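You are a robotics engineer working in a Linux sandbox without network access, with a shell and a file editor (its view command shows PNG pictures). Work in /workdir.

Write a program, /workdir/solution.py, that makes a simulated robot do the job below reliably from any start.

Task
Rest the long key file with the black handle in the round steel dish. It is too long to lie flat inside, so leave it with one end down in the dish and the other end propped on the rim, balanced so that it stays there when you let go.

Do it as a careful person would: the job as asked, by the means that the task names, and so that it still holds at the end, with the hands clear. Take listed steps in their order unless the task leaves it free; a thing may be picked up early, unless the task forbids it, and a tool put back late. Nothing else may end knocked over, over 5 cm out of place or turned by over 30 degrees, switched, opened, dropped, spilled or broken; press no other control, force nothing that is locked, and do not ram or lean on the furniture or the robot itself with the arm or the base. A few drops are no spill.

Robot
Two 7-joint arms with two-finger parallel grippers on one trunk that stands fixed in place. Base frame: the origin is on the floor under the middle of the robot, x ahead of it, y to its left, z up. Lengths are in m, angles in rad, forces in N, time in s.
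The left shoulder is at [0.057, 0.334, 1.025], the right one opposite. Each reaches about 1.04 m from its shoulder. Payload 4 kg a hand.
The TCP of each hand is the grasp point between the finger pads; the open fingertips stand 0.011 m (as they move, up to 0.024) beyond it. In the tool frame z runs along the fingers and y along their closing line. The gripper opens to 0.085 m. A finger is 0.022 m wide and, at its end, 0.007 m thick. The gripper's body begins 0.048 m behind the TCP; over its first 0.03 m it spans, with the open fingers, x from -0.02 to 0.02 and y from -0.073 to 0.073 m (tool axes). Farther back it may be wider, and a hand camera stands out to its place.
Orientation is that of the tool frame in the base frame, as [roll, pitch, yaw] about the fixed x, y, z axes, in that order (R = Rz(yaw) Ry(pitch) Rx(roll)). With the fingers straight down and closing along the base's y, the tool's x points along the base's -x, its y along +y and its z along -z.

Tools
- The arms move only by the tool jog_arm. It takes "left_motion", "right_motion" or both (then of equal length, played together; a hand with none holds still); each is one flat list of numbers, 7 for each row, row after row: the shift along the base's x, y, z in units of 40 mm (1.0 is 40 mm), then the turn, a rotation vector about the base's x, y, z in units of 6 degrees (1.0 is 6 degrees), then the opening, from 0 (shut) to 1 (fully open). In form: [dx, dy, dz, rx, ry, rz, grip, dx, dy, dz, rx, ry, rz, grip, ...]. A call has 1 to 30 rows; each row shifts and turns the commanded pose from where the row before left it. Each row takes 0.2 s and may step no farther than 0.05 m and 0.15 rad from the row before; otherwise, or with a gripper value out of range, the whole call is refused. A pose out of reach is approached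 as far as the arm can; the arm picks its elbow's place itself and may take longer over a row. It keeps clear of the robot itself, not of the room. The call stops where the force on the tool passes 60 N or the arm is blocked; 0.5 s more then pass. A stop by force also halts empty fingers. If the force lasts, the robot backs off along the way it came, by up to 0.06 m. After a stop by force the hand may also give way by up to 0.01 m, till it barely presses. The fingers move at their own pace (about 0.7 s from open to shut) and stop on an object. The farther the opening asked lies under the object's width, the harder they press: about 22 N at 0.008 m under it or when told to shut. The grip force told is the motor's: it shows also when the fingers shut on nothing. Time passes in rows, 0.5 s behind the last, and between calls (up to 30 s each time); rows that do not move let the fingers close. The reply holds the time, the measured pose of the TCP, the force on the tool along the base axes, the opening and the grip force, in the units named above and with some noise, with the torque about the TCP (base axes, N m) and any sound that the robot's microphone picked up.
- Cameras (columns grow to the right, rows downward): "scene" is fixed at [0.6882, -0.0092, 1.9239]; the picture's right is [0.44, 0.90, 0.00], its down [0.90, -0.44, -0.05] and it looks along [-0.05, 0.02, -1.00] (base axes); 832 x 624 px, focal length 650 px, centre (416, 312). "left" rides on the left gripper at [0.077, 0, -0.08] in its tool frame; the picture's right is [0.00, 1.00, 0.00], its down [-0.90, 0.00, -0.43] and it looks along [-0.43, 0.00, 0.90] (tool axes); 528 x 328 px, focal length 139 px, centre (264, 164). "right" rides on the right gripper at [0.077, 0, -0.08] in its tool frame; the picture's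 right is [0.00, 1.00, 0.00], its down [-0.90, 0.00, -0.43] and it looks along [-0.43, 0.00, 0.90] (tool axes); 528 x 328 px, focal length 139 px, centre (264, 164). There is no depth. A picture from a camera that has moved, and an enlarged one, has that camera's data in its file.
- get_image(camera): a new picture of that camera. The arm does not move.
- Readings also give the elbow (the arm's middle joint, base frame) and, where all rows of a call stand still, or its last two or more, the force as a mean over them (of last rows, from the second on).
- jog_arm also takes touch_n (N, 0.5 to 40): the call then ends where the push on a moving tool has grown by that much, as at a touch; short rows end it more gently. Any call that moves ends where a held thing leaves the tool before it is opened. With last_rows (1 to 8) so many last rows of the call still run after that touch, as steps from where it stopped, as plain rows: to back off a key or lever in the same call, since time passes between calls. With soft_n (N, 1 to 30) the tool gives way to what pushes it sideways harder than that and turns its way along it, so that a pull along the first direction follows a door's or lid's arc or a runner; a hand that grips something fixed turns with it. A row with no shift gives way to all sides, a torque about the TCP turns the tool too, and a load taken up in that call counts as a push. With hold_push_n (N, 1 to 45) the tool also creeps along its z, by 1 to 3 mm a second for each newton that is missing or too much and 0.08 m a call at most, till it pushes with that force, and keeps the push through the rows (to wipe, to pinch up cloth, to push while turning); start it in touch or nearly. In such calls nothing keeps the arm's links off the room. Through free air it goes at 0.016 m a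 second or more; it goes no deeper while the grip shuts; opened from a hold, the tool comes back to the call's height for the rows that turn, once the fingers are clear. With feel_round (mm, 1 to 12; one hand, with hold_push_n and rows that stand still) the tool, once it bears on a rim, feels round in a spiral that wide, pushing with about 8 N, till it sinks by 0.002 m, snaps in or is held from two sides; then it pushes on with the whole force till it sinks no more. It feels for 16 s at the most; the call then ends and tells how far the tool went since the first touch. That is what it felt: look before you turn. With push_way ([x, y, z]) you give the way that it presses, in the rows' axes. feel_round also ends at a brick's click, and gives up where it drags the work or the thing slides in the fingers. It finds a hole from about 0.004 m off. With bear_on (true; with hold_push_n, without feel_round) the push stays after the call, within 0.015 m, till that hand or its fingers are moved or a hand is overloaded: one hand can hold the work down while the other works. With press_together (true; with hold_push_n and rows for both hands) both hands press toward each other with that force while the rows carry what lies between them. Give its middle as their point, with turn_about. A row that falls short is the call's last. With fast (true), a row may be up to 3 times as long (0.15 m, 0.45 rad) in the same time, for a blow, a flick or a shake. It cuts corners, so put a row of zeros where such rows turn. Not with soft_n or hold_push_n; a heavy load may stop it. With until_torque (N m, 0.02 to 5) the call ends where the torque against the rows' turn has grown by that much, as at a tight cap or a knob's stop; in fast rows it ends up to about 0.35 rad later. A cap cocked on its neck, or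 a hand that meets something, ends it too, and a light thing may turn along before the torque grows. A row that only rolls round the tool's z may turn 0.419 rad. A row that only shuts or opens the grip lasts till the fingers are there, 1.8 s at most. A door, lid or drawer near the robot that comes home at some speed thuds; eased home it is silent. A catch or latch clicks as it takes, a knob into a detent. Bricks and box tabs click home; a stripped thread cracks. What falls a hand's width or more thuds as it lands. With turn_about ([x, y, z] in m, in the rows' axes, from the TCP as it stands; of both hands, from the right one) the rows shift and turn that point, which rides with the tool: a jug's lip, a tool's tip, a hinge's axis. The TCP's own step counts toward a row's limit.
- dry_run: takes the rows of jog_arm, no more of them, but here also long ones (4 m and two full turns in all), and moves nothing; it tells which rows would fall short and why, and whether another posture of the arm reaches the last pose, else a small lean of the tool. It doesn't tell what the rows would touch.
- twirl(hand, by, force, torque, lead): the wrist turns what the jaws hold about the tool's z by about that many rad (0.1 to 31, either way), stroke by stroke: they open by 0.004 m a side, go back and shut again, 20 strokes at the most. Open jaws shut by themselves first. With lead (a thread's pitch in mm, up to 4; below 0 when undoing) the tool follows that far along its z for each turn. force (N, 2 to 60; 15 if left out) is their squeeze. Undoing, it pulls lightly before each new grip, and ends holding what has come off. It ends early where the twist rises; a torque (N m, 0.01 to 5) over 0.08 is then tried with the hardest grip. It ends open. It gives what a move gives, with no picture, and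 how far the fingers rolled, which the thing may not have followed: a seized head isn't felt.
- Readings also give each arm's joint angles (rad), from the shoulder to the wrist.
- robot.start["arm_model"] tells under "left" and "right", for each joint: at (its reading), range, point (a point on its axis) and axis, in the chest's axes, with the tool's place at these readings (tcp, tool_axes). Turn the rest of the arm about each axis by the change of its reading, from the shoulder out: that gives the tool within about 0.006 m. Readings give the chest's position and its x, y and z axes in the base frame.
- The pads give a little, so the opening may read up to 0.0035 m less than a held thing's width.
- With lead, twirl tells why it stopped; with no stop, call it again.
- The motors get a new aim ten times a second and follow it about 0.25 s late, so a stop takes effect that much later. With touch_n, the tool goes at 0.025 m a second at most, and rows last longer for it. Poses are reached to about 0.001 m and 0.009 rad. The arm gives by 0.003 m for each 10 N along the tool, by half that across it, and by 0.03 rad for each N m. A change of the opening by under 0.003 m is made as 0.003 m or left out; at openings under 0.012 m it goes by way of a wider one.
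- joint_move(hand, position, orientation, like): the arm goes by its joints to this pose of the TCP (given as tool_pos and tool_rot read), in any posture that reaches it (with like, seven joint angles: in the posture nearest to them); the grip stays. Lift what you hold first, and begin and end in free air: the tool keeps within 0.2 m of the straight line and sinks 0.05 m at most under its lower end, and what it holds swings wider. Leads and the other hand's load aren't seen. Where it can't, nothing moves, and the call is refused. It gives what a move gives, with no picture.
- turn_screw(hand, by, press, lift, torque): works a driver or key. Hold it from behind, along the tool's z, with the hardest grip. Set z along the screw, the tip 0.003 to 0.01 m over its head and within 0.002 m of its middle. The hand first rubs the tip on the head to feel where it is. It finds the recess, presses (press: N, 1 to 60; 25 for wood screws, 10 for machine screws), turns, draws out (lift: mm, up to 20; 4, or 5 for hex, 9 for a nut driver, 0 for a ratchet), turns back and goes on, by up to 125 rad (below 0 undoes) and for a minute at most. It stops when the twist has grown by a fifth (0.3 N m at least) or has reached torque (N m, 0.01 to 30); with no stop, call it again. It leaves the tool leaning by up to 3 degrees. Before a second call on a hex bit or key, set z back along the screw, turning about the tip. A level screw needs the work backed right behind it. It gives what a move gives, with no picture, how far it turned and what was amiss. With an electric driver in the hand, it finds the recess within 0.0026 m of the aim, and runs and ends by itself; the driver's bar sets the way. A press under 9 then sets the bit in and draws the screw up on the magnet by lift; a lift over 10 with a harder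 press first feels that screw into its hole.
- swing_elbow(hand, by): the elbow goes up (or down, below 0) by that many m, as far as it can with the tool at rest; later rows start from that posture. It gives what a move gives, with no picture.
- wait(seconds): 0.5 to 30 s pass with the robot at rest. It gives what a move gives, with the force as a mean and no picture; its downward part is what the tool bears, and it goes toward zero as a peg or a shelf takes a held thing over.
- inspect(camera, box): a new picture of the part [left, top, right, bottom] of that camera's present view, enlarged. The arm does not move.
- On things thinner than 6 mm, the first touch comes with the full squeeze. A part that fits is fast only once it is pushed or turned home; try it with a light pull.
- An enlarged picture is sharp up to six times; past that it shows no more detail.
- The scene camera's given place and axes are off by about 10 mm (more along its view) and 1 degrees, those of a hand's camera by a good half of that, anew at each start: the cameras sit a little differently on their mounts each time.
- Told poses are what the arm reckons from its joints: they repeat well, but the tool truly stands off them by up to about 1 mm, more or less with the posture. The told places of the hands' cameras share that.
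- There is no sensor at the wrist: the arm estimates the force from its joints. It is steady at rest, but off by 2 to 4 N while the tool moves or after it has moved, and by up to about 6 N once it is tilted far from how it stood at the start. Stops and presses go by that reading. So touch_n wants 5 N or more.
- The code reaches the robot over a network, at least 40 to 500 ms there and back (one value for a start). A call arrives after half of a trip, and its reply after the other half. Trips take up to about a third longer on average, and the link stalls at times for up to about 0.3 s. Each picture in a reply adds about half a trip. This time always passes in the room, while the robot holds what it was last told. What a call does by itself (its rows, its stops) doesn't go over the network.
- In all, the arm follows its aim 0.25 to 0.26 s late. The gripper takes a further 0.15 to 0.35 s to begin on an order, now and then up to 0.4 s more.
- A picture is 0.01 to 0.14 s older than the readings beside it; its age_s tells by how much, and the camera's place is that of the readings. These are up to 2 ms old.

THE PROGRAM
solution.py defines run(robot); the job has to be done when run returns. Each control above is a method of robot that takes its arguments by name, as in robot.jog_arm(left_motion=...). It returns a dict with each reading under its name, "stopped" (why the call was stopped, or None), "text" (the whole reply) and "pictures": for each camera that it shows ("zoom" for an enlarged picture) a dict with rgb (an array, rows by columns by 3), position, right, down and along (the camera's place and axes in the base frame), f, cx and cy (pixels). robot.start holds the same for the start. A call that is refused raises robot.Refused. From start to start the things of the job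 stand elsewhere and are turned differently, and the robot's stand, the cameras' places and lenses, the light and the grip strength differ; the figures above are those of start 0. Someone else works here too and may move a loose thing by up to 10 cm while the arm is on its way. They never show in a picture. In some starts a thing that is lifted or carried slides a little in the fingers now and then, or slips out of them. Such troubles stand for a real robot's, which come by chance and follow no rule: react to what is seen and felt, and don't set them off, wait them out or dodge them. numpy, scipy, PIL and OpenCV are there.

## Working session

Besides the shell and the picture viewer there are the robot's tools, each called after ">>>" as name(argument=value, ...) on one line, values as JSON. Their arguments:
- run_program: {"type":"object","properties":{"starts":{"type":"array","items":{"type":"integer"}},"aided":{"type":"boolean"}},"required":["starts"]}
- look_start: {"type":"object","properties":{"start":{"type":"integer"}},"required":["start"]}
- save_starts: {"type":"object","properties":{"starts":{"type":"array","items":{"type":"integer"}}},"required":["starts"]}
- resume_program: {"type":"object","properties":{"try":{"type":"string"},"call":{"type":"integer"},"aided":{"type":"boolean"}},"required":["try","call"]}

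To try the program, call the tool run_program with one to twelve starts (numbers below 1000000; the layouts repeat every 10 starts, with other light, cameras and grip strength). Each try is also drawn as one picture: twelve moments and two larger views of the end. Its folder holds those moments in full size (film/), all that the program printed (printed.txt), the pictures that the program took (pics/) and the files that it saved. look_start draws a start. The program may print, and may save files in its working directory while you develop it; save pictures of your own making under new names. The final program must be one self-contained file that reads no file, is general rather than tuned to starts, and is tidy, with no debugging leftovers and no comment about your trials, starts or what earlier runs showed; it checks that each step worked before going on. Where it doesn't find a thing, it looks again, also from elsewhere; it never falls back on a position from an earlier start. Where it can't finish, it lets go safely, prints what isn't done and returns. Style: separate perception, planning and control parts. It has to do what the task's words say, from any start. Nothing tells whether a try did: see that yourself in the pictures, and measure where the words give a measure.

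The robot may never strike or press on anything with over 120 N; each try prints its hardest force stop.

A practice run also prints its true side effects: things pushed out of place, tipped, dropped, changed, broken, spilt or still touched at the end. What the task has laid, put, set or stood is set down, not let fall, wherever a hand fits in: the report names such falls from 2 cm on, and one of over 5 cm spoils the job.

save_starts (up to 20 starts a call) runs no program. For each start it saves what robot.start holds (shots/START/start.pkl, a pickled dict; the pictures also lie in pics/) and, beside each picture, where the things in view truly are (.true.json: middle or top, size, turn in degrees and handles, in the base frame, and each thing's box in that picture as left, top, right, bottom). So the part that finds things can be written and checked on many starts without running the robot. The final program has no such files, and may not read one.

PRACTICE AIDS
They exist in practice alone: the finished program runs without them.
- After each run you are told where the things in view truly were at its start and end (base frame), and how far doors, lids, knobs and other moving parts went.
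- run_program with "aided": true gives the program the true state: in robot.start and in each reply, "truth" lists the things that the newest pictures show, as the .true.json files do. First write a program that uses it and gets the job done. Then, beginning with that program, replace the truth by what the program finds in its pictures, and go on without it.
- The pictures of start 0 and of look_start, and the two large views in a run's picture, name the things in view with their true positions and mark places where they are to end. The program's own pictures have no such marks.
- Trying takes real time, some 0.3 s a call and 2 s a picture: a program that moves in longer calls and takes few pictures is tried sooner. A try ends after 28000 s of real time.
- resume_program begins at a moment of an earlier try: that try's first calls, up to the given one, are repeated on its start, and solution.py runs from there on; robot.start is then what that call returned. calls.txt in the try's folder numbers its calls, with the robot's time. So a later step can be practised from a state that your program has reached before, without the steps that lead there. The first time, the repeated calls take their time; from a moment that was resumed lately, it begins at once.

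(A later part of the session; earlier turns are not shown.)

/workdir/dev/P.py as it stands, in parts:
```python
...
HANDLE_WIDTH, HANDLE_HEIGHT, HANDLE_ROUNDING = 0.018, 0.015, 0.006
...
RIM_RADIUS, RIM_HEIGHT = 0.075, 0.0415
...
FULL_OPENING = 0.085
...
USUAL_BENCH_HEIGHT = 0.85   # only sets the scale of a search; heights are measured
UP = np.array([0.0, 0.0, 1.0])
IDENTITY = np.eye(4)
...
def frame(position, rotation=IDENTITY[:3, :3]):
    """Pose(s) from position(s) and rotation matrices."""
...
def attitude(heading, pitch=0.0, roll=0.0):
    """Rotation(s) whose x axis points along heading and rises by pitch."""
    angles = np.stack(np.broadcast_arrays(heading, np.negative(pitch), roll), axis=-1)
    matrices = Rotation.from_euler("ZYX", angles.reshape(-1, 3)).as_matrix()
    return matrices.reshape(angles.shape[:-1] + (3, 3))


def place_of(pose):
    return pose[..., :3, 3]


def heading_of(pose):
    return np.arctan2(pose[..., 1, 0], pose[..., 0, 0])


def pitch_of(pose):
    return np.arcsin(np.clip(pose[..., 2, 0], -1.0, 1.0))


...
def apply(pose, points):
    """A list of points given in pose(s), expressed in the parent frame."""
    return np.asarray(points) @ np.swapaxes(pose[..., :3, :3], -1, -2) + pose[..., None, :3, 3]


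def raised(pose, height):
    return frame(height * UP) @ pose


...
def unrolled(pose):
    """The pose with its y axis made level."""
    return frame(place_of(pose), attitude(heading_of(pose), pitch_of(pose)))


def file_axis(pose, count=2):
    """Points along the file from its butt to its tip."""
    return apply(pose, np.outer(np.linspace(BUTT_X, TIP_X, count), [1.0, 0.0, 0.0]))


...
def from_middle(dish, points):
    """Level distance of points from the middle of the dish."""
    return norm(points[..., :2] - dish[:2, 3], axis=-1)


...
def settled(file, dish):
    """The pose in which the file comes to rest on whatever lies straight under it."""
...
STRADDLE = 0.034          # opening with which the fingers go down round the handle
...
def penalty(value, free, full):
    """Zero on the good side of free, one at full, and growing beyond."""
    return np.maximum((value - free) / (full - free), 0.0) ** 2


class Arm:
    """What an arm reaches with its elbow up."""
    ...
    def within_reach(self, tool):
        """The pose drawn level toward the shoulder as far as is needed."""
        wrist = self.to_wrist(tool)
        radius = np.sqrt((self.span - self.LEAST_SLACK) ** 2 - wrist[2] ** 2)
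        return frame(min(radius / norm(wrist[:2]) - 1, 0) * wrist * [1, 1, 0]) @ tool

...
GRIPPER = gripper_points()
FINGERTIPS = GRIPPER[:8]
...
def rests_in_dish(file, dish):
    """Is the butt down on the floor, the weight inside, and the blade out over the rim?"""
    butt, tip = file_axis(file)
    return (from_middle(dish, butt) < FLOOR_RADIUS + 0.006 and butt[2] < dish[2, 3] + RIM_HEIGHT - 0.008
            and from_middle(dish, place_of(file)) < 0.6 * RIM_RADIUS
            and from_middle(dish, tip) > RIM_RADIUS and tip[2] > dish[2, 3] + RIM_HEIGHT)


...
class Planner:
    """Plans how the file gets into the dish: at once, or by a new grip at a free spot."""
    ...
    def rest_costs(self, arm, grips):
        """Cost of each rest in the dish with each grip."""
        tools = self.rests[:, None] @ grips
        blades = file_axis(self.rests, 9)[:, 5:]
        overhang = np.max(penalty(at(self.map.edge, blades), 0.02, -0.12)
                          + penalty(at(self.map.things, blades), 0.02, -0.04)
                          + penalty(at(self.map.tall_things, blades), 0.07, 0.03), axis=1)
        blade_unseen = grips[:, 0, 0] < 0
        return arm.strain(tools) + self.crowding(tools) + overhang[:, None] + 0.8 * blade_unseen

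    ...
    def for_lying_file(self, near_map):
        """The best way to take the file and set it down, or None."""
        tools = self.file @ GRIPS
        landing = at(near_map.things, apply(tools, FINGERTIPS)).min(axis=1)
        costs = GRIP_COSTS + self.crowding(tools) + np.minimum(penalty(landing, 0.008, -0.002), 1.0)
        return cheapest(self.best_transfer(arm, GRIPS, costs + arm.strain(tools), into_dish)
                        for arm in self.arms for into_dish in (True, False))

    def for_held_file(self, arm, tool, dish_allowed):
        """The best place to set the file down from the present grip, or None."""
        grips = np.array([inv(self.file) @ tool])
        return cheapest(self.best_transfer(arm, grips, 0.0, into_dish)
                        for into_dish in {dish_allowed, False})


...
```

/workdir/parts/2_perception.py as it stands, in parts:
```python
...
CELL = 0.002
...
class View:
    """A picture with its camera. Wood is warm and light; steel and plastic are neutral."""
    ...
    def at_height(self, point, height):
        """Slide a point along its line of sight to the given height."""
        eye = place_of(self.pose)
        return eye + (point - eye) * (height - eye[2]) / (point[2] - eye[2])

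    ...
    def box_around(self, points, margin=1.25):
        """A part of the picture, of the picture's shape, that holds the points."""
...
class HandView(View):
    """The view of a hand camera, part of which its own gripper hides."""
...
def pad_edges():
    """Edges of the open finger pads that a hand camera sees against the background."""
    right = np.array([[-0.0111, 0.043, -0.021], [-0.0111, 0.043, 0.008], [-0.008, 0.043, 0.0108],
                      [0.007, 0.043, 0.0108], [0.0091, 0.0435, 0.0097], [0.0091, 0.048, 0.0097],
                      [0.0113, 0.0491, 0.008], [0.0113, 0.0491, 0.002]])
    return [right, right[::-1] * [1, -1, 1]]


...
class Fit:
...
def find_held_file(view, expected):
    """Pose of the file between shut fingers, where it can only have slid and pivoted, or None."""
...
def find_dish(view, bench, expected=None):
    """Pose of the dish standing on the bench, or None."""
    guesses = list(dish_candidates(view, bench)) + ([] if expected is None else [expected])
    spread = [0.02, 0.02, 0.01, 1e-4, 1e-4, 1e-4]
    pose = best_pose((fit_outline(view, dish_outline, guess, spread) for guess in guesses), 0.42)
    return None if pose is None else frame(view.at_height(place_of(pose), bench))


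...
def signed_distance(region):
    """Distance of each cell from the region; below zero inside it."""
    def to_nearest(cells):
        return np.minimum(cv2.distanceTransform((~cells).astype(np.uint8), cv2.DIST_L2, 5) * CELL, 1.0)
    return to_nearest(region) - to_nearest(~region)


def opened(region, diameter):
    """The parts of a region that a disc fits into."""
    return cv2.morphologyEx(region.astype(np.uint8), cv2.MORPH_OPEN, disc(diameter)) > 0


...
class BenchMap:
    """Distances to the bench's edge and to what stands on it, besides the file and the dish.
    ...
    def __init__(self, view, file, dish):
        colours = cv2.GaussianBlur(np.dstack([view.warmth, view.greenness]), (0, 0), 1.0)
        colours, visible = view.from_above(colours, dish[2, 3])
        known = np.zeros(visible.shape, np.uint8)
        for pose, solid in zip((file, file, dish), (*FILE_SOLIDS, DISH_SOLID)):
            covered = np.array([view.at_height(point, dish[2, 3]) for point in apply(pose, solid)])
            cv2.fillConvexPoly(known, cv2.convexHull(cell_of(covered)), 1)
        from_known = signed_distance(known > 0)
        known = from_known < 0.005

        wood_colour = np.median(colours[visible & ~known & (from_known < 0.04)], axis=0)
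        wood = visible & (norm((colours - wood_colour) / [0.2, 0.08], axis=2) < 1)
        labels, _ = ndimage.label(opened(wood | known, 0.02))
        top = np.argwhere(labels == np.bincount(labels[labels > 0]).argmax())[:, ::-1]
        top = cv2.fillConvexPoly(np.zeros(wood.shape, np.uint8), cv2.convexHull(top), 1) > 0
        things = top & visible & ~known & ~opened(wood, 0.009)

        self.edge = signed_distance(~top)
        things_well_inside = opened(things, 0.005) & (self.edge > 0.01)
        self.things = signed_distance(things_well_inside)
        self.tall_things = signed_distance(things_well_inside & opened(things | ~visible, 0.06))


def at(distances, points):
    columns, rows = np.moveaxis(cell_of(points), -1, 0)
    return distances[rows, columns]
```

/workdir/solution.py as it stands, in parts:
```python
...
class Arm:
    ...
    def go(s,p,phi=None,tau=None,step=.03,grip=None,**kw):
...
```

View /workdir/tmp/all.png

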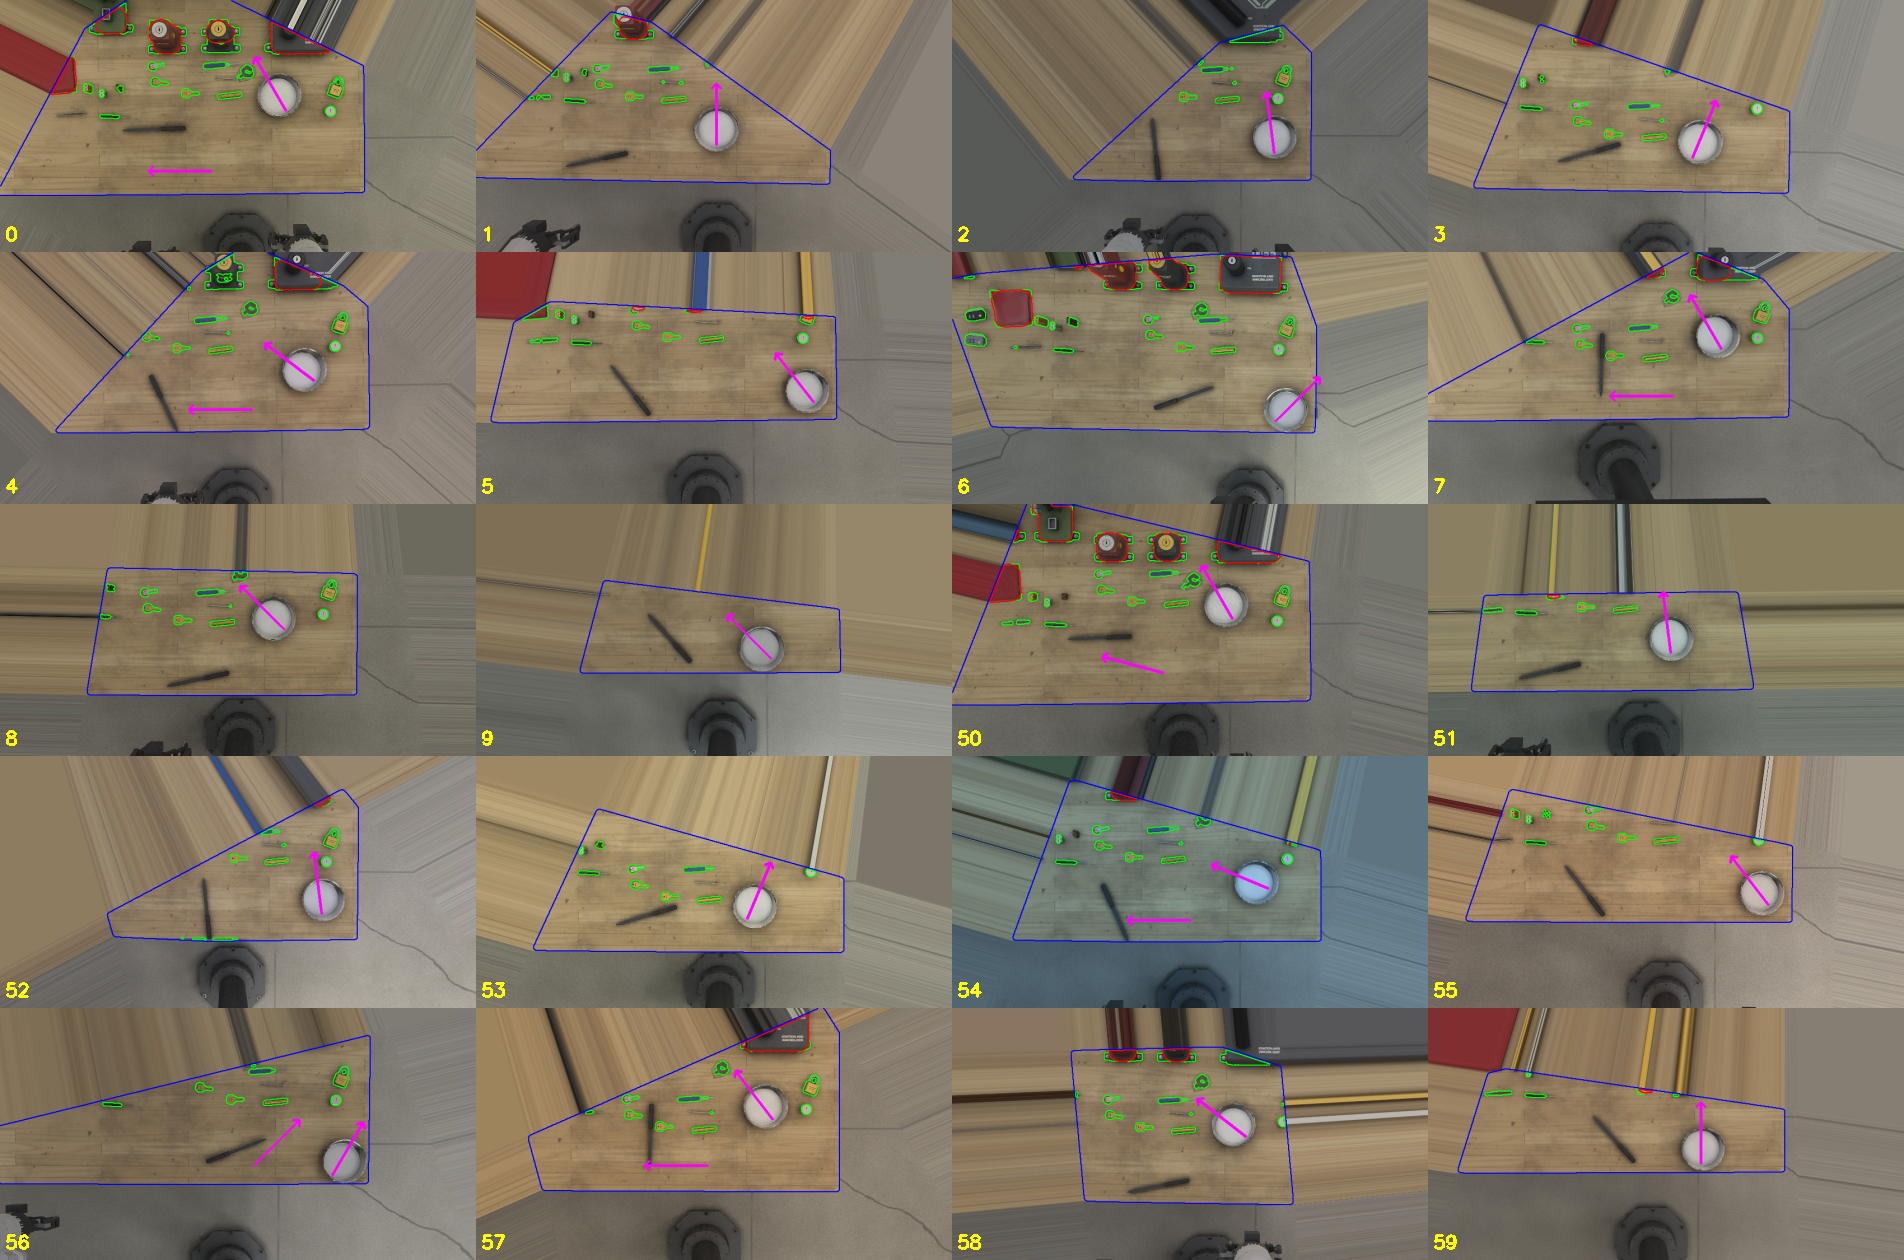

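```bash
cd /workdir && python - <<'E'
p=open('parts/2_perception.py').read()
p=p[:p.index("        things = top & visible")]+'''        self.edge = signed_distance(~top)

        things = opened((self.edge > 0.008) & visible & ~known & ~opened(wood, 0.009), 0.005)
        labels, _ = ndimage.label(things)
        areas = np.bincount(labels.ravel())[labels] * CELL ** 2
        cut_off = np.isin(labels, labels[signed_distance(~visible) < 0.015])
        self.things = signed_distance(things)
        self.tall_things = signed_distance(things & (areas > np.where(cut_off, 0.0008, 0.003)))
'''+p[p.index("\n\ndef at(distances"):]
open('parts/2_perception.py','w').write(p)
p=open('parts/3_planning.py').read()
p=p.replace("penalty(at(self.map.tall_things, blades), 0.07, 0.03)","penalty(at(self.map.tall_things, blades), 0.09, 0.03)")
open('parts/3_planning.py','w').write(p)
E
cat > parts/4_control.py <<'E'
# ----------------------------------------------------------------------------
# Control
# ----------------------------------------------------------------------------

ROW_SHIFT, ROW_TURN, MOST_ROWS = 0.04, np.radians(6), 30


class Setback(Exception):
    """A step has not worked, and the job needs a fresh look."""


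class Hand:
    """Moves one gripper and looks through its camera."""

    def __init__(self, robot, side):
        self.robot, self.side = robot, side
        self.arm = Arm(robot.start, side)
        self.opening = FULL_OPENING   # as asked for; width is as measured
        self.pose, self.width = self.readings(robot.start)
        self.camera_in_tool = inv(self.pose) @ View(robot.start["pictures"][side]).pose
        self.pad_box = View(robot.start["pictures"][side]).box_around(apply(self.pose, np.vstack(pad_edges())))
        self.mount = Fit(IDENTITY, 0.4)

    def readings(self, reply):
        rotation = Rotation.from_euler("xyz", reply[f"{self.side}_tool_rot"]).as_matrix()
        return frame(reply[f"{self.side}_tool_pos"], rotation), reply[f"{self.side}_width"]

    def holds_handle(self):
        return self.opening == 0 and HANDLE_HEIGHT - 0.005 < self.width < HANDLE_WIDTH + 0.003

    def calibrate(self):
        """Find how the camera sits from a picture of the open pads, unless that is well known."""
        if self.mount.support < 0.8 and self.opening == FULL_OPENING:
            picture = self.robot.inspect(camera=self.side, box=self.pad_box)["pictures"]["zoom"]
            self.mount = max(self.mount, fit_mount(View(picture), self.camera_in_tool))

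    def look(self):
        self.calibrate()
        picture = self.robot.get_image(camera=self.side)["pictures"][self.side]
        return HandView(picture, self.mount.pose, self.camera_in_tool, self.width)

    def follow(self, poses, **options):
        """Jog through the poses, one to a row. Returns why the arm stopped early, or None."""
        rows = []
        for before, after in zip([self.pose, *poses], poses):
            turn = Rotation.from_matrix(after[:3, :3] @ before[:3, :3].T).as_rotvec()
            rows.append([*(place_of(after) - place_of(before)) / ROW_SHIFT, *turn / ROW_TURN,
                         self.opening / FULL_OPENING])
        for first in range(0, len(rows), MOST_ROWS):
            options[f"{self.side}_motion"] = np.ravel(rows[first:first + MOST_ROWS]).tolist()
            reply = self.robot.jog_arm(**options)
            self.pose, self.width = self.readings(reply)
            if reply["stopped"]:
                return reply["stopped"]
        return None

    def path_to(self, goal, step, eased=False):
        """Poses on the straight way to goal, at most step apart."""
        way, turn = place_of(goal) - place_of(self.pose), self.arm.turn(self.pose, goal)
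        tilt = Rotation.from_matrix((attitude(turn) @ self.pose[:3, :3]).T @ goal[:3, :3]).as_rotvec()
        count = max(norm(way) / step, np.hypot(turn, norm(tilt)) / 0.12)
        shares = np.linspace(0, 1, int(count * (1.5 if eased else 1)) + 2)[1:]
        if eased:
            shares = shares ** 2 * (3 - 2 * shares)
        return [self.arm.within_reach(frame(
            place_of(self.pose) + share * way,
            attitude(share * turn) @ self.pose[:3, :3] @ Rotation.from_rotvec(share * tilt).as_matrix()))
            for share in shares]

    def move(self, goal):
        """Go straight through free air, as near to goal as the arm reaches."""
        path = self.path_to(goal, 0.04, eased=True)
        stopped = self.follow(path)
        if stopped:
            raise Setback(f"the {self.side} arm was stopped ({stopped})")
        if np.abs(apply(self.pose, GRIPPER) - apply(path[-1], GRIPPER)).max() > 0.015:
            raise Setback(f"the {self.side} arm fell short")

    def rise_to(self, height):
        if self.pose[2, 3] < height - 0.015:
            self.move(raised(self.pose, height - self.pose[2, 3]))

    def move_over(self, goal, clearance):
        """Go to a pose above goal without sweeping across lower than that."""
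        above = raised(goal, clearance)
        self.rise_to(above[2, 3])
        self.move(above)

    def feel_to(self, goal, step=0.004):
        """Go slowly to goal. Returns whether something was touched on the way."""
        return self.follow(self.path_to(goal, step), touch_n=6) is not None

    def set_opening(self, opening):
        if opening != self.opening:
            self.opening = opening
            self.follow([self.pose] * 3)

    def park(self):
        """Go out of the cameras' and the other arm's way, into a posture with room to every side."""
        reply = self.robot.joint_move(
            hand=self.side, position=place_of(self.arm.parking).tolist(),
            orientation=Rotation.from_matrix(self.arm.parking[:3, :3]).as_euler("xyz").tolist(),
            like=self.arm.parking_joints)
        self.pose, self.width = self.readings(reply)


# ----------------------------------------------------------------------------
# The job
# ----------------------------------------------------------------------------

LOOK_HEIGHT, POISE_HEIGHT = 0.09, 0.03   # of the hand over its grip
CARRY_HEIGHT = RIM_HEIGHT + 0.035        # of the file's lower end over the bench
TRAVEL_HEIGHT = 0.14                     # of the empty hand over the bench
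MOST_ROUNDS, MOST_LOOKS = 10, 5


def displacement(file, other):
    return norm(file_axis(file)[:, :2] - file_axis(other)[:, :2], axis=1).max()


class Job:
    def __init__(self, robot):
        self.robot = robot
        self.hands = {side: Hand(robot, side) for side in ("left", "right")}
        self.hand = None   # the hand that is out over the bench
        self.file = self.dish = self.map = None
        self.bench_touches = []
        self.laid = False  # the file was last let go, on purpose, in the dish

    @property
    def bench(self):
        return min(self.bench_touches, default=USUAL_BENCH_HEIGHT)

    def planner(self):
        return Planner([hand.arm for hand in self.hands.values()], self.map, self.file, self.dish)

    def done(self):
        return self.laid and rests_in_dish(self.file, self.dish)

    def use(self, hand):
        """Make this hand, or none, the one that is out over the bench."""
        if self.hand not in (None, hand):
            self.hand.rise_to(self.bench + TRAVEL_HEIGHT)
            self.hand.set_opening(FULL_OPENING)
            self.hand.move(self.hand.arm.parking)
            self.hand.park()
        self.hand = hand

    def scene_view(self):
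        return View(self.robot.get_image(camera="scene")["pictures"]["scene"])

    def more_views(self):
        yield self.scene_view()
        for hand in self.hands.values():
            self.use(hand)
            for inward in np.radians([-10, 15, 40]):
                heading = -inward * np.sign(hand.arm.shoulder[1])
                place = hand.arm.shoulder * [1, 1, 0] + attitude(heading) @ [0.55, 0, self.bench + 0.22]
                hand.move(frame(place, attitude(heading, np.radians(35), np.pi)))
                yield hand.look()

    def search(self, name, find, first_view):
        for view in itertools.chain([first_view], self.more_views()):
            pose = find(view)
            if pose is not None:
                return pose, view
        raise Setback(f"the {name} is not to be seen")

    def survey(self):
        """Find dish, file and free room afresh, with the hands out of the way."""
        self.use(None)
        scene = self.scene_view()
        self.dish, _ = self.search("dish", lambda view: find_dish(view, self.bench), scene)
        file, view = self.search("file", lambda view: find_file(view, self.dish), scene)
        self.file = frame(view.at_height(place_of(file), settled(file, self.dish)[2, 3]), file[:3, :3])
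        self.map = BenchMap(scene, self.file, self.dish)

    def look_at_file(self):
        """Update the lying file from the hand camera. Returns the view and how far off it was."""
        view = self.hand.look()
        if from_middle(self.dish, file_axis(self.file, 9)).min() < 2 * RIM_RADIUS:
            dish = find_dish(view, self.bench, self.dish)
            self.dish = self.dish if dish is None else dish
        file = find_file(view, self.dish, self.file)
        if file is None:
            raise Setback("the hand camera does not find the file")
        shift, self.file = displacement(file, self.file), file
        return view, shift

    def poise(self):
        """Bring the best hand to just above the handle. Returns the grip to take."""
        transfer = self.planner().for_lying_file(self.map)
        for _ in range(MOST_LOOKS):
            if transfer is None:
                raise Setback("the file is out of reach")
            self.use(self.hands[transfer.side])
            self.hand.move_over(unrolled(self.file) @ transfer.grip, LOOK_HEIGHT)
            self.hand.set_opening(FULL_OPENING)
            view, shift = self.look_at_file()
            transfer = self.planner().for_lying_file(BenchMap(view, self.file, self.dish))
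            if shift > 0.05 or transfer is None or transfer.side != self.hand.side:
                continue
            grasp = unrolled(self.file) @ transfer.grip
            self.hand.opening = STRADDLE
            self.hand.move(raised(grasp, 2 * POISE_HEIGHT))
            if not self.hand.feel_to(raised(grasp, POISE_HEIGHT)) and self.look_at_file()[1] < 0.006:
                return transfer.grip
        raise Setback("the hand does not get over the file")

    def take(self):
        """Go down round the handle until the fingertips touch, ease off, and shut."""
        grip = self.poise()
        hand, grasp = self.hand, unrolled(self.file) @ grip
        hand.move(raised(grasp, POISE_HEIGHT))
        self.laid = False
        if hand.feel_to(raised(grasp, 0.006)) or hand.feel_to(raised(grasp, -0.007), 0.0012):
            if hand.pose[2, 3] > grasp[2, 3] + 0.008:
                raise Setback("the fingers met something above the file")
            self.bench_touches.append(apply(hand.pose, FINGERTIPS)[:, 2].min())
            hand.move(raised(hand.pose, 0.002))
        hand.set_opening(0.0)
        if not hand.holds_handle():
            raise Setback("the fingers missed the handle")

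    def carry(self, tool):
        """Move the holding hand, and with it the file as it is known."""
        in_hand = inv(self.hand.pose) @ self.file
        self.hand.move(tool)
        self.file = self.hand.pose @ in_hand

    def look_in_hand(self, at_dish):
        """Update the held file and the dish under it. Returns how far off they were."""
        if not self.hand.holds_handle():
            raise Setback("the file has slipped out of the fingers")
        view = self.hand.look()
        file = find_held_file(view, self.file)
        dish = find_dish(view, self.bench, self.dish) if at_dish else self.dish
        if file is None or dish is None:
            raise Setback(f"the hand camera does not find the {'file' if file is None else 'dish'}")
        shift = max(displacement(file, self.file), from_middle(dish, place_of(self.dish)))
        self.file, self.dish = file, dish
        return shift

    def tool_for(self, file):
        """Where the holding hand must be for the unrolled file to be at this pose."""
        return file @ inv(unrolled(self.file)) @ self.hand.pose

    def at_carry_height(self, file):
        return self.tool_for(raised(file, self.bench + CARRY_HEIGHT - file_axis(file)[:, 2].min()))

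    def lower(self, target, step):
        """Feel the held file's way to this pose. Returns whether it touched down."""
        in_hand = inv(self.hand.pose) @ self.file
        touched = self.hand.feel_to(self.tool_for(target), step)
        self.file = self.hand.pose @ in_hand
        if not self.hand.holds_handle():
            raise Setback("the file has slipped out of the fingers")
        return touched

    def deliver(self, dish_allowed=True):
        """Carry the held file to its next place, set it down by touch and let go."""
        for _ in range(MOST_LOOKS):
            self.carry(self.at_carry_height(unrolled(self.file)))
            self.look_in_hand(at_dish=False)
            transfer = self.planner().for_held_file(self.hand.arm, self.hand.pose, dish_allowed)
            if transfer is None:
                break
            by_dish = inv(self.dish) @ transfer.target
            self.carry(self.at_carry_height(transfer.target))
            if self.look_in_hand(transfer.into_dish) > 0.02:
                continue
            self.carry(self.at_carry_height(self.dish @ by_dish))
            if self.lower(raised(self.dish @ by_dish, 0.010), 0.004) or self.look_in_hand(transfer.into_dish) > 0.02:
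                continue
            self.lower(raised(self.dish @ by_dish, 0.006), 0.002)
            if self.lower(raised(self.dish @ by_dish, -0.012), 0.001):
                self.hand.set_opening(STRADDLE)
                self.laid = transfer.into_dish
                return
        raise Setback("no place was found to set the file down")

    def let_go(self):
        """Empty the hand that is out without letting anything fall."""
        hand = self.hand
        if hand is None or hand.opening > 0:
            return
        try:
            if hand.holds_handle():
                self.deliver(dish_allowed=False)
        except (Setback, self.robot.Refused):
            if hand.holds_handle():
                hand.feel_to(raised(hand.pose, self.bench - hand.pose[2, 3]), 0.002)
        hand.set_opening(STRADDLE)

    def perform(self):
        """Returns None when the job is done, or else what stood in the way."""
        for hand in self.hands.values():
            hand.calibrate()
            hand.park()
        trouble = "the file does not stay in the dish"
        for rounds_left in reversed(range(MOST_ROUNDS)):
            try:
                self.survey()
                if self.done():
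                    trouble = None
                    break
                if rounds_left:
                    self.take()
                    self.deliver()
            except (Setback, self.robot.Refused) as setback:
                trouble = str(setback)
                print(f"Looking again: {trouble}.")
                self.let_go()
        self.use(None)
        return trouble


def run(robot):
    trouble = Job(robot).perform()
    if trouble is None:
        print("Done: the file rests with its handle in the dish and its blade on the rim.")
    else:
        print(f"Not done: the file does not rest in the dish, because {trouble}.")
E
cat > dev/trace.py <<'E'


# ---- development tracing (never part of the final file) ----
import pickle as _pk
np.set_printoptions(precision=1,suppress=True,linewidth=200)
_LOG=[];_T={};_F=open('trace.txt','w');_S=[]
def _p(*a):print(*a,file=_F,flush=True)
class _Proxy:
    def __init__(s,r):s._r=r;s.start=r.start;s.Refused=r.Refused;_LOG.append(('start',{},r.start))
    def __getattr__(s,n):
        def f(**k):
            try:r=getattr(s._r,n)(**k)
            except s._r.Refused as e:_p('REFUSED',n,e);raise
            _LOG.append((n,k,r))
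            if r.get('pictures'):
                _T.clear();_T.update({t['name']:t for t in r.get('truth') or []})
            if n in('jog_arm','joint_move'):
                h=k.get('hand') or ('left' if 'left_motion' in k else 'right')
                _p(len(_LOG)-1,' ',n[:3],h[0],len(k.get(h+'_motion',[]))//7,'T' if 'touch_n' in k else '','t',r['t'],r[h+'_tool_pos'],'w',r[h+'_width'],r[h+'_grip_force'],'F',r[h+'_wrist_force'],'q',np.array(r[h+'_joint angles']),(r['stopped'] or '')[:110])
            return r
        return f
_bp=best_pose
def best_pose(fits,least):
    fits=sorted(fits,reverse=True);out=[]
    for f in fits:
        if all(norm(place_of(f.pose)-place_of(o.pose))>.02 for o in out):out.append(f)
    _S[:]=[round(float(f.support),2) for f in out[:2]];return _bp(fits,least)
def _wrap(fn,name):
    def g(view,*a):
        p=fn(view,*a);t=_T.get(name);o=[len(_LOG)-1,'*',fn.__name__,type(view).__name__,_S]
        if p is not None:
            c=file_axis(p).mean(0) if name=='key file' else place_of(p)+.021*UP
            o+=[c*1e3,np.degrees([heading_of(p),pitch_of(p)]),'' if abs(p[2,2])>.7 else 'EDGE']
            if t:o+=['ERR',(c-t['centre'])*1e3]
        if t:o+=['true',t['centre'],t['yaw'],t['tilt'],t['foot_top_z']]
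        _p(*o);return p
    return g
find_file=_wrap(find_file,'key file');find_held_file=_wrap(find_held_file,'key file');find_dish=_wrap(find_dish,'steel parts dish')
_fm=fit_mount
def fit_mount(*a):
    f=_fm(*a);_p('* mount',round(f.support,2),place_of(f.pose)*1e3);return f
_ch=cheapest
def cheapest(ts):
    t=_ch(ts)
    if t:
        g=t.grip;_p(f"* plan {t.side} c={t.cost:.2f} s={np.sign(g[0,0]):.0f} lean={np.degrees(pitch_of(g)):.1f} cant={np.degrees(g[1,2]):.0f} tip={apply(g,[[0,0,.024]])[0]*1e3} -> {'DISH' if t.into_dish else 'spot'} {place_of(t.target)*1e3} {np.degrees(heading_of(t.target)):.0f}")
    return t
_si=Setback.__init__
def _init(s,m):_p('* SETBACK',m);_si(s,m)
Setback.__init__=_init
_perform=Job.perform
def _pf(s):
    try:return _perform(s)
    finally:_p('* touches',np.array(s.bench_touches)*1e3)
Job.perform=_pf
_run=run
def run(robot):
    try:_run(_Proxy(robot))
    finally:_pk.dump(_LOG,open('log.pkl','wb'))
E
cat > build.sh <<'E'
#!/bin/sh
cd /workdir; cat parts/[1-4]_*.py > dev/P.py; cat dev/P.py "$@" > solution.py; python -m py_compile solution.py; wc -l dev/P.py
E
chmod +x build.sh; ./build.sh dev/trace.py
```

```text
1028 dev/P.py
```

>>> run_program(starts=[9,4], aided=true)

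```text
start 9: the program ran to its end; ended at 96 s after 42 calls; force stops 0; side effects: none; picture: runs/008_start9/film.png
truly, at the start (base frame, m): key file middle [0.723, 0.174, 0.857], turned 42.0 degrees; steel parts dish middle [0.691, -0.142, 0.871], turned -62.0 degrees
truly, at the end (base frame, m): key file middle [0.746, -0.148, 0.891], turned -8.0 degrees; steel parts dish middle [0.691, -0.142, 0.871], turned -62.0 degrees
truly, parts that move: main bench cells drawer slides from 0 (shut) to 320 (open) mm: 0 at the start, 0 to 0 on the way, 0 at the end; main bench picks drawer slides from 0 (shut) to 320 (open) mm: 0 at the start, 0 to 0 on the way, 0 at the end
Done: the file rests with its handle in the dish and its blade on the rim.

start 4: the program ran to its end; ended at 120 s after 61 calls; force stops 0; side effects: none; picture: runs/008_start4/film.png
truly, at the start (base frame, m): key file middle [0.652, 0.282, 0.857], turned -156.0 degrees; steel parts dish middle [0.76, -0.211, 0.871], turned -2.0 degrees
truly, at the end (base frame, m): key file middle [0.795, -0.168, 0.891], turned 52.0 degrees; steel parts dish middle [0.76, -0.211, 0.871], turned -2.0 degrees
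truly, parts that move: main bench cells drawer slides from 0 (shut) to 320 (open) mm: 0 at the start, 0 to 0 on the way, 0 at the end; main bench car blanks drawer slides from 0 (shut) to 320 (open) mm: 0 at the start, 0 to 0 on the way, 0 at the end; main bench picks drawer slides from 0 (shut) to 320 (open) mm: 0 at the start, 0 to 0 on the way, 0 at the end; ignition plug turns from 0 (shut) to 90 (open) degrees: 0 at the start, 0 to 0 on the way, 0 at the end; practice cylinder plug turns from 0 (shut) to 90 (open) degrees: 0 at the start, 0 to 0 on the way, 0 at the end
Done: the file rests with its handle in the dish and its blade on the rim.
```

```bash
cd /workdir && wc -l parts/*; cat runs/008_start9/trace.txt; echo; cat runs/008_start4/trace.txt | grep -E '\*|stopped'
```

```text
  153 parts/1_head.py
  357 parts/2_perception.py
  195 parts/3_planning.py
  323 parts/4_control.py
 1028 total
* mount 0.96 [4.  1.5 5.2]
2   joi l 0  t 8.7 [0.3295, 0.6518, 1.1654] w 0.0853 0.2 F [3.4, 0.6, -0.7] q [-0.8  0.3  0.1  1.2 -0.   1.7  0. ] 
* mount 0.96 [0.2 1.6 4.7]
4   joi r 0  t 17.4 [0.3296, -0.6519, 1.1654] w 0.0853 0.1 F [2.0, 0.0, -0.2] q [-0.8  0.3  0.1  1.2 -0.   1.7  0. ] 
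5 * find_dish View [1.0] [ 687.7 -165.4  871. ] [0. 0.]  ERR [ -3.3 -23.4   0. ] true [0.691, -0.142, 0.871] -62.0 0 [0.85, 0.892]
5 * find_file View [0.97, 0.46] [720.1 154.3 866.8] [41.7  0.3]  ERR [ -2.9 -19.7   9.8] true [0.723, 0.174, 0.857] 42.0 0 [0.85, 0.865]
* plan right c=0.18 s=1 lean=20.0 cant=-0 tip=[ 0.   0.  -2.2] -> DISH [ 692.7 -160.4  886.3] 45
6   jog r 30  t 26.2 [0.6686, 0.1015, 0.9715] w 0.0853 0.0 F [-0.7, -0.3, -0.3] q [ 0.4  0.9 -0.5  0.8  0.4  1.2 -0.1] 
7   jog r 3  t 27.5 [0.6772, 0.1183, 0.9664] w 0.0853 0.1 F [0.1, -0.5, 1.3] q [ 0.5  1.  -0.5  0.7  0.4  1.2 -0.1] 
8 * find_file HandView [0.96, 0.57] [723.3 174.4 855.9] [41.7  0.5]  ERR [ 0.3  0.4 -1.1] true [0.723, 0.174, 0.857] 42.0 0 [0.85, 0.865]
* plan left c=0.22 s=1 lean=20.0 cant=-0 tip=[ 0.   0.  -2.2] -> DISH [ 694.7 -166.3  886.3] -8
9   jog r 1  t 30.4 [0.6763, 0.1192, 0.99] w 0.0853 0.0 F [1.2, -2.0, -0.1] q [ 0.5  1.  -0.5  0.6  0.4  1.3 -0. ] 
10   jog r 30  t 37.2 [0.3383, -0.6347, 1.1616] w 0.0853 0.0 F [0.4, -0.4, 0.5] q [-0.8  0.2  0.   1.2 -0.   1.7  0. ] 
11   jog r 3  t 38.5 [0.3308, -0.6527, 1.1658] w 0.0853 0.1 F [1.5, 0.8, -0.1] q [-0.8  0.3  0.   1.2 -0.   1.7  0. ] 
12   joi r 0  t 39.5 [0.3298, -0.6521, 1.1656] w 0.0853 0.0 F [1.7, 0.6, 0.3] q [-0.8  0.3  0.   1.2 -0.   1.7  0. ] 
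13   jog l 25  t 45.2 [0.6817, 0.137, 0.9645] w 0.0853 0.1 F [1.1, 1.0, -0.2] q [ 0.4  0.8 -0.2  1.   0.5  1.3 -1.4] 
14 * find_file HandView [0.97, 0.54] [722.6 173.1 855.1] [41.6  1. ]  ERR [-0.4 -0.9 -1.9] true [0.723, 0.174, 0.857] 42.0 0 [0.85, 0.865]
* plan left c=0.24 s=1 lean=20.0 cant=-0 tip=[ 0.   0.  -2.2] -> DISH [ 694.7 -166.3  886.3] -8
15   jog l 2  t 49.1 [0.6813, 0.1355, 0.9352] w 0.034 0.0 F [2.4, -0.6, 1.4] q [ 0.4  0.8 -0.2  1.1  0.5  1.2 -1.4] 
16   jog l 8 T t 51.4 [0.6803, 0.1366, 0.905] w 0.034 0.1 F [3.4, 0.3, 1.6] q [ 0.4  0.8 -0.2  1.1  0.5  1.1 -1.4] 
17 * find_file HandView [0.98, 0.49] [722.  172.7 856.2] [41.5  1.4]  ERR [-1.  -1.3 -0.8] true [0.723, 0.174, 0.857] 42.0 0 [0.85, 0.865]
18   jog l 1  t 54.0 [0.6802, 0.1357, 0.9051] w 0.034 0.1 F [3.9, 0.5, 1.8] q [ 0.4  0.8 -0.2  1.1  0.5  1.1 -1.4] 
19   jog l 6 T t 55.9 [0.68, 0.1354, 0.8807] w 0.034 0.0 F [1.2, -0.4, 2.1] q [ 0.4  0.9 -0.1  1.2  0.5  1.1 -1.5] 
20   jog l 11 T t 58.8 [0.6801, 0.1354, 0.876] w 0.034 0.1 F [2.0, -0.1, 1.8] q [ 0.4  0.9 -0.1  1.2  0.5  1.  -1.5] stopped in row 11 (left hand): the force on the tool changed by as much as was asked; the commanded pose now l
21   jog l 1  t 59.8 [0.68, 0.1356, 0.878] w 0.034 0.0 F [2.4, 0.2, -0.1] q [ 0.4  0.9 -0.1  1.2  0.5  1.  -1.5] 
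22   jog l 3  t 61.7 [0.6801, 0.1355, 0.878] w 0.018 41.9 F [2.4, 0.0, -0.1] q [ 0.4  0.9 -0.1  1.2  0.5  1.  -1.5] 
23   jog l 3  t 63.1 [0.6795, 0.1356, 0.9515] w 0.018 42.1 F [1.4, 0.8, -2.1] q [ 0.4  0.8 -0.1  1.1  0.5  1.2 -1.4] 
24 * find_held_file HandView [0.9] [722.2 172.9 930.7] [41.6  0.5]  ERR [-0.8 -1.1 -0.3] true [0.723, 0.174, 0.931] 42.0 0 [0.923, 0.938]
* plan left c=0.15 s=1 lean=21.1 cant=0 tip=[-0.4  0.5 -1.1] -> DISH [ 694.7 -166.3  886.3] -8
25   jog l 12  t 66.9 [0.6808, -0.1642, 0.9601] w 0.018 42.0 F [0.7, 1.6, -1.7] q [ 0.7  1.  -0.2  0.8  0.7  1.  -1. ] 
26 * find_held_file HandView [0.89] [ 740.9 -172.1  955.3] [-7.3 13.8]  ERR [-1.1 -0.1  0.3] true [0.742, -0.172, 0.955] -7.0 13 [0.921, 0.989]
26 * find_dish HandView [0.79] [ 690.9 -142.1  871.8] [0. 0.]  ERR [-0.1 -0.1  0.8] true [0.691, -0.142, 0.871] -62.0 0 [0.85, 0.892]
27   jog l 1  t 68.5 [0.6813, -0.164, 0.9597] w 0.018 41.6 F [0.5, 1.5, -2.6] q [ 0.7  1.  -0.2  0.8  0.7  1.  -1. ] 
28 * find_held_file HandView [0.9] [ 740.8 -171.5  953.7] [-7.3 13.8]  ERR [-1.2 -0.5  0.7] true [0.742, -0.171, 0.953] -7.0 13 [0.92, 0.987]
* plan left c=0.02 s=1 lean=21.3 cant=0 tip=[-0.6 -0.1 -2.2] -> DISH [ 697.9 -143.   887.1] -8
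29   jog l 1  t 70.2 [0.6837, -0.1418, 0.9608] w 0.018 42.1 F [1.2, 0.8, -1.1] q [ 0.7  0.9 -0.2  0.9  0.7  0.9 -1. ] 
30 * find_held_file HandView [0.89] [ 743.8 -150.   954.9] [-7.8 13.9]  ERR [-1.2  0.   0.9] true [0.745, -0.15, 0.954] -8.0 13 [0.921, 0.988]
30 * find_dish HandView [0.77] [ 690.8 -142.2  871.8] [0. 0.]  ERR [-0.2 -0.2  0.8] true [0.691, -0.142, 0.871] -62.0 0 [0.85, 0.892]
31   jog l 1  t 71.8 [0.6841, -0.1401, 0.9606] w 0.018 41.5 F [0.9, 0.7, -1.1] q [ 0.7  0.9 -0.2  0.9  0.7  0.9 -1. ] 
32   jog l 12 T t 74.9 [0.6824, -0.1425, 0.9146] w 0.018 41.6 F [2.0, 0.8, -1.3] q [ 0.7  0.9 -0.2  1.   0.8  0.9 -1.1] 
33 * find_held_file HandView [0.8] [ 742.1 -150.1  908.8] [-7.2 13.9]  ERR [-0.9 -0.1  0.8] true [0.743, -0.15, 0.908] -7.0 13 [0.875, 0.942]
33 * find_dish HandView [0.89] [ 691.1 -142.   871.8] [0. 0.]  ERR [ 0.1 -0.   0.8] true [0.691, -0.142, 0.871] -62.0 0 [0.85, 0.892]
34   jog l 3 T t 76.8 [0.6839, -0.1404, 0.9105] w 0.018 41.8 F [2.0, 0.5, -1.4] q [ 0.7  0.9 -0.2  1.   0.8  0.8 -1.1] 
35   jog l 19 T t 80.5 [0.6848, -0.1402, 0.9024] w 0.018 41.9 F [1.8, 0.9, -0.2] q [ 0.7  1.  -0.2  1.   0.8  0.8 -1.1] stopped in row 15 (left hand): the force on the tool changed by as much as was asked; the commanded pose now l
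36   jog l 3  t 82.3 [0.6848, -0.1402, 0.9025] w 0.034 0.1 F [2.3, 0.6, -1.3] q [ 0.7  1.  -0.2  1.   0.8  0.8 -1.1] 
37   jog l 4  t 83.8 [0.684, -0.1408, 0.9915] w 0.034 0.0 F [0.7, 1.7, -1.6] q [ 0.7  0.9 -0.3  0.9  0.7  1.  -0.9] 
38   jog l 3  t 85.9 [0.6842, -0.1406, 0.9916] w 0.0853 0.0 F [0.7, 1.7, -1.6] q [ 0.7  0.9 -0.3  0.9  0.7  1.  -0.9] 
39   jog l 30  t 92.7 [0.3431, 0.6214, 1.1572] w 0.0853 0.0 F [1.4, -0.4, -0.4] q [-0.6  0.2  0.3  1.3 -0.1  1.6  0. ] 
40   jog l 4  t 94.2 [0.3298, 0.6511, 1.1642] w 0.0853 0.0 F [2.3, -0.6, 1.5] q [-0.7  0.3  0.3  1.2 -0.1  1.7  0.1] 
41   joi l 0  t 95.7 [0.3301, 0.6519, 1.1653] w 0.0853 0.1 F [2.2, 0.9, 0.9] q [-0.8  0.3  0.1  1.2 -0.   1.7  0. ] 
42 * find_dish View [0.97] [ 687.8 -165.2  871.8] [0. 0.]  ERR [ -3.2 -23.2   0.8] true [0.691, -0.142, 0.871] -62.0 0 [0.85, 0.892]
42 * find_file View [0.93, 0.57] [ 743.2 -170.7  896.3] [-7.   9.6]  ERR [ -2.8 -22.7   5.3] true [0.746, -0.148, 0.891] -8.0 10 [0.864, 0.918]
* touches [850.8]

* mount 0.97 [ 3.1 -1.6  3.2]
* mount 0.97 [ 5.8  0.7 -4.2]
5 * find_dish View [0.95, 0.21] [ 773.5 -227.4  871. ] [0. 0.]  ERR [ 13.5 -16.4   0. ] true [0.76, -0.211, 0.871] -2.0 0 [0.85, 0.892]
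5 * find_file View [0.97, 0.53] [657.4 264.2 846.5] [-154.8    0.1]  ERR [  5.4 -17.8 -10.5] true [0.652, 0.282, 0.857] -156.0 0 [0.85, 0.865]
* plan left c=1.24 s=-1 lean=10.0 cant=0 tip=[ 0.   0.  -4.1] -> spot [636.   14.  857.5] 90
7 * find_file HandView [0.9, 0.5] [650.2 282.6 855.2] [-155.8    0.2]  ERR [-1.8  0.6 -1.8] true [0.652, 0.282, 0.857] -156.0 0 [0.85, 0.865]
* plan left c=1.25 s=-1 lean=10.0 cant=0 tip=[ 0.   0.  -4.1] -> spot [636.   14.  857.5] 90
10 * find_file HandView [0.93, 0.63] [650.6 282.7 854.2] [-155.8    0.6]  ERR [-1.4  0.7 -2.8] true [0.652, 0.282, 0.857] -156.0 0 [0.85, 0.865]
13   jog l 12 T t 35.0 [0.6899, 0.3007, 0.8737] w 0.0343 0.6 F [1.0, -0.3, 0.5] q [ 0.   0.8 -0.2  1.2  0.2  1.  -0.6] stopped in row 11 (left hand): the force on the tool changed by as much as was asked; the commanded pose now l
17 * find_held_file HandView [0.72] [650.7 282.7 930.2] [-155.8    2.5]  ERR [-0.3  0.7 -0.8] true [0.651, 0.282, 0.931] -156.0 0 [0.924, 0.939]
* plan left c=0.84 s=-1 lean=12.1 cant=0 tip=[ 0.5  0.2 -2.8] -> spot [636.   14.  857.5] 90
19 * find_held_file HandView [0.86] [636.3  62.  925.5] [90.4  0.9]  ERR [ 0.3 -0.   0.5] true [0.636, 0.062, 0.925] 91.0 2 [0.914, 0.937]
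22 * find_held_file HandView [0.88] [635.9  61.4 867.4] [90.2  2.8]  ERR [-0.1  0.4  1.4] true [0.636, 0.061, 0.866] 90.0 3 [0.853, 0.879]
24   jog l 19 T t 53.7 [0.6362, 0.0212, 0.8766] w 0.018 23.2 F [1.5, -0.7, 2.0] q [ 0.1  1.  -0.7  1.   0.4  1.1  0.9] stopped in row 14 (left hand): the force on the tool changed by as much as was asked; the commanded pose now l
31 * find_dish View [0.96, 0.22] [ 773.6 -227.6  870.5] [0. 0.]  ERR [ 13.6 -16.6  -0.5] true [0.76, -0.211, 0.871] -2.0 0 [0.85, 0.892]
31 * find_file View [0.97, 0.56] [645.6  42.6 849.5] [90.9  0.1]  ERR [  9.6 -18.4  -7.5] true [0.636, 0.061, 0.857] 90.0 0 [0.85, 0.865]
* plan right c=0.12 s=1 lean=10.0 cant=-0 tip=[ 0.   0.  -4.1] -> DISH [ 777.9 -222.   885.7] 53
34 * find_file HandView [0.98, 0.52] [636.5  60.8 858. ] [89.9  0.4]  ERR [ 0.5 -0.2  1. ] true [0.636, 0.061, 0.857] 90.0 0 [0.85, 0.865]
* plan right c=0.13 s=1 lean=10.0 cant=-0 tip=[ 0.   0.  -4.1] -> DISH [ 777.9 -222.   885.7] 52
37 * find_file HandView [0.98, 0.55] [636.8  60.2 858.5] [89.9  1. ]  ERR [ 0.8 -0.8  1.5] true [0.636, 0.061, 0.857] 90.0 0 [0.85, 0.865]
40   jog r 11 T t 89.3 [0.6369, 0.0082, 0.8754] w 0.0341 0.0 F [1.1, -0.4, 1.9] q [ 0.2  1.  -0.6  0.9  0.3  1.2  0.9] stopped in row 11 (right hand): the force on the tool changed by as much as was asked; the commanded pose now 
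44 * find_held_file HandView [0.91] [636.   60.4 928.1] [89.9  0.9]  ERR [ 0.  -1.6  1.1] true [0.636, 0.062, 0.927] 90.0 0 [0.92, 0.935]
* plan right c=0.12 s=1 lean=9.9 cant=-0 tip=[ 0.   0.1 -3.6] -> DISH [ 777.9 -222.   885.7] 52
46 * find_held_file HandView [0.9] [ 806.5 -186.3  950.5] [52.5 14.3]  ERR [-0.5 -1.3  1.5] true [0.807, -0.185, 0.949] 53.0 13 [0.916, 0.983]
46 * find_dish HandView [0.76, 0.18] [ 759.8 -211.1  870.5] [0. 0.]  ERR [-0.2 -0.1 -0.5] true [0.76, -0.211, 0.871] -2.0 0 [0.85, 0.892]
48 * find_held_file HandView [0.92] [ 806.3 -185.7  953.7] [52.6 14.1]  ERR [-0.7 -1.7  0.7] true [0.807, -0.184, 0.953] 53.0 13 [0.92, 0.986]
* plan right c=0.02 s=1 lean=10.0 cant=-0 tip=[ 0.6 -0.1 -1.4] -> DISH [ 764.1 -205.5  885.7] 53
50 * find_held_file HandView [0.89] [ 792.2 -168.3  953.3] [52.6 14.1]  ERR [-0.8 -1.3  0.3] true [0.793, -0.167, 0.953] 53.0 13 [0.919, 0.986]
50 * find_dish HandView [0.81, 0.23] [ 760.3 -211.3  870.5] [0. 0.]  ERR [ 0.3 -0.3 -0.5] true [0.76, -0.211, 0.871] -2.0 0 [0.85, 0.892]
53 * find_held_file HandView [0.81] [ 792.  -168.8  905.5] [52.5 14.4]  ERR [-1.  -1.8  0.5] true [0.793, -0.167, 0.905] 53.0 13 [0.873, 0.938]
53 * find_dish HandView [0.93] [ 760.6 -211.4  870.5] [0. 0.]  ERR [ 0.6 -0.4 -0.5] true [0.76, -0.211, 0.871] -2.0 0 [0.85, 0.892]
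55   jog r 19 T t 108.5 [0.7601, -0.2126, 0.9032] w 0.018 22.9 F [2.0, 0.3, 2.5] q [-0.2  0.9 -0.5  1.   0.1  1.   0.8] stopped in row 18 (right hand): the force on the tool changed by as much as was asked; the commanded pose now 
61 * find_dish View [0.94, 0.2] [ 773.6 -227.6  870.5] [0. 0.]  ERR [ 13.6 -16.6  -0.5] true [0.76, -0.211, 0.871] -2.0 0 [0.85, 0.892]
61 * find_file View [0.96, 0.57] [ 807.6 -186.2  883.9] [53.2 10. ]  ERR [ 12.6 -18.2  -7.1] true [0.795, -0.168, 0.891] 52.0 10 [0.864, 0.918]
* touches [849.5 851. ]
```

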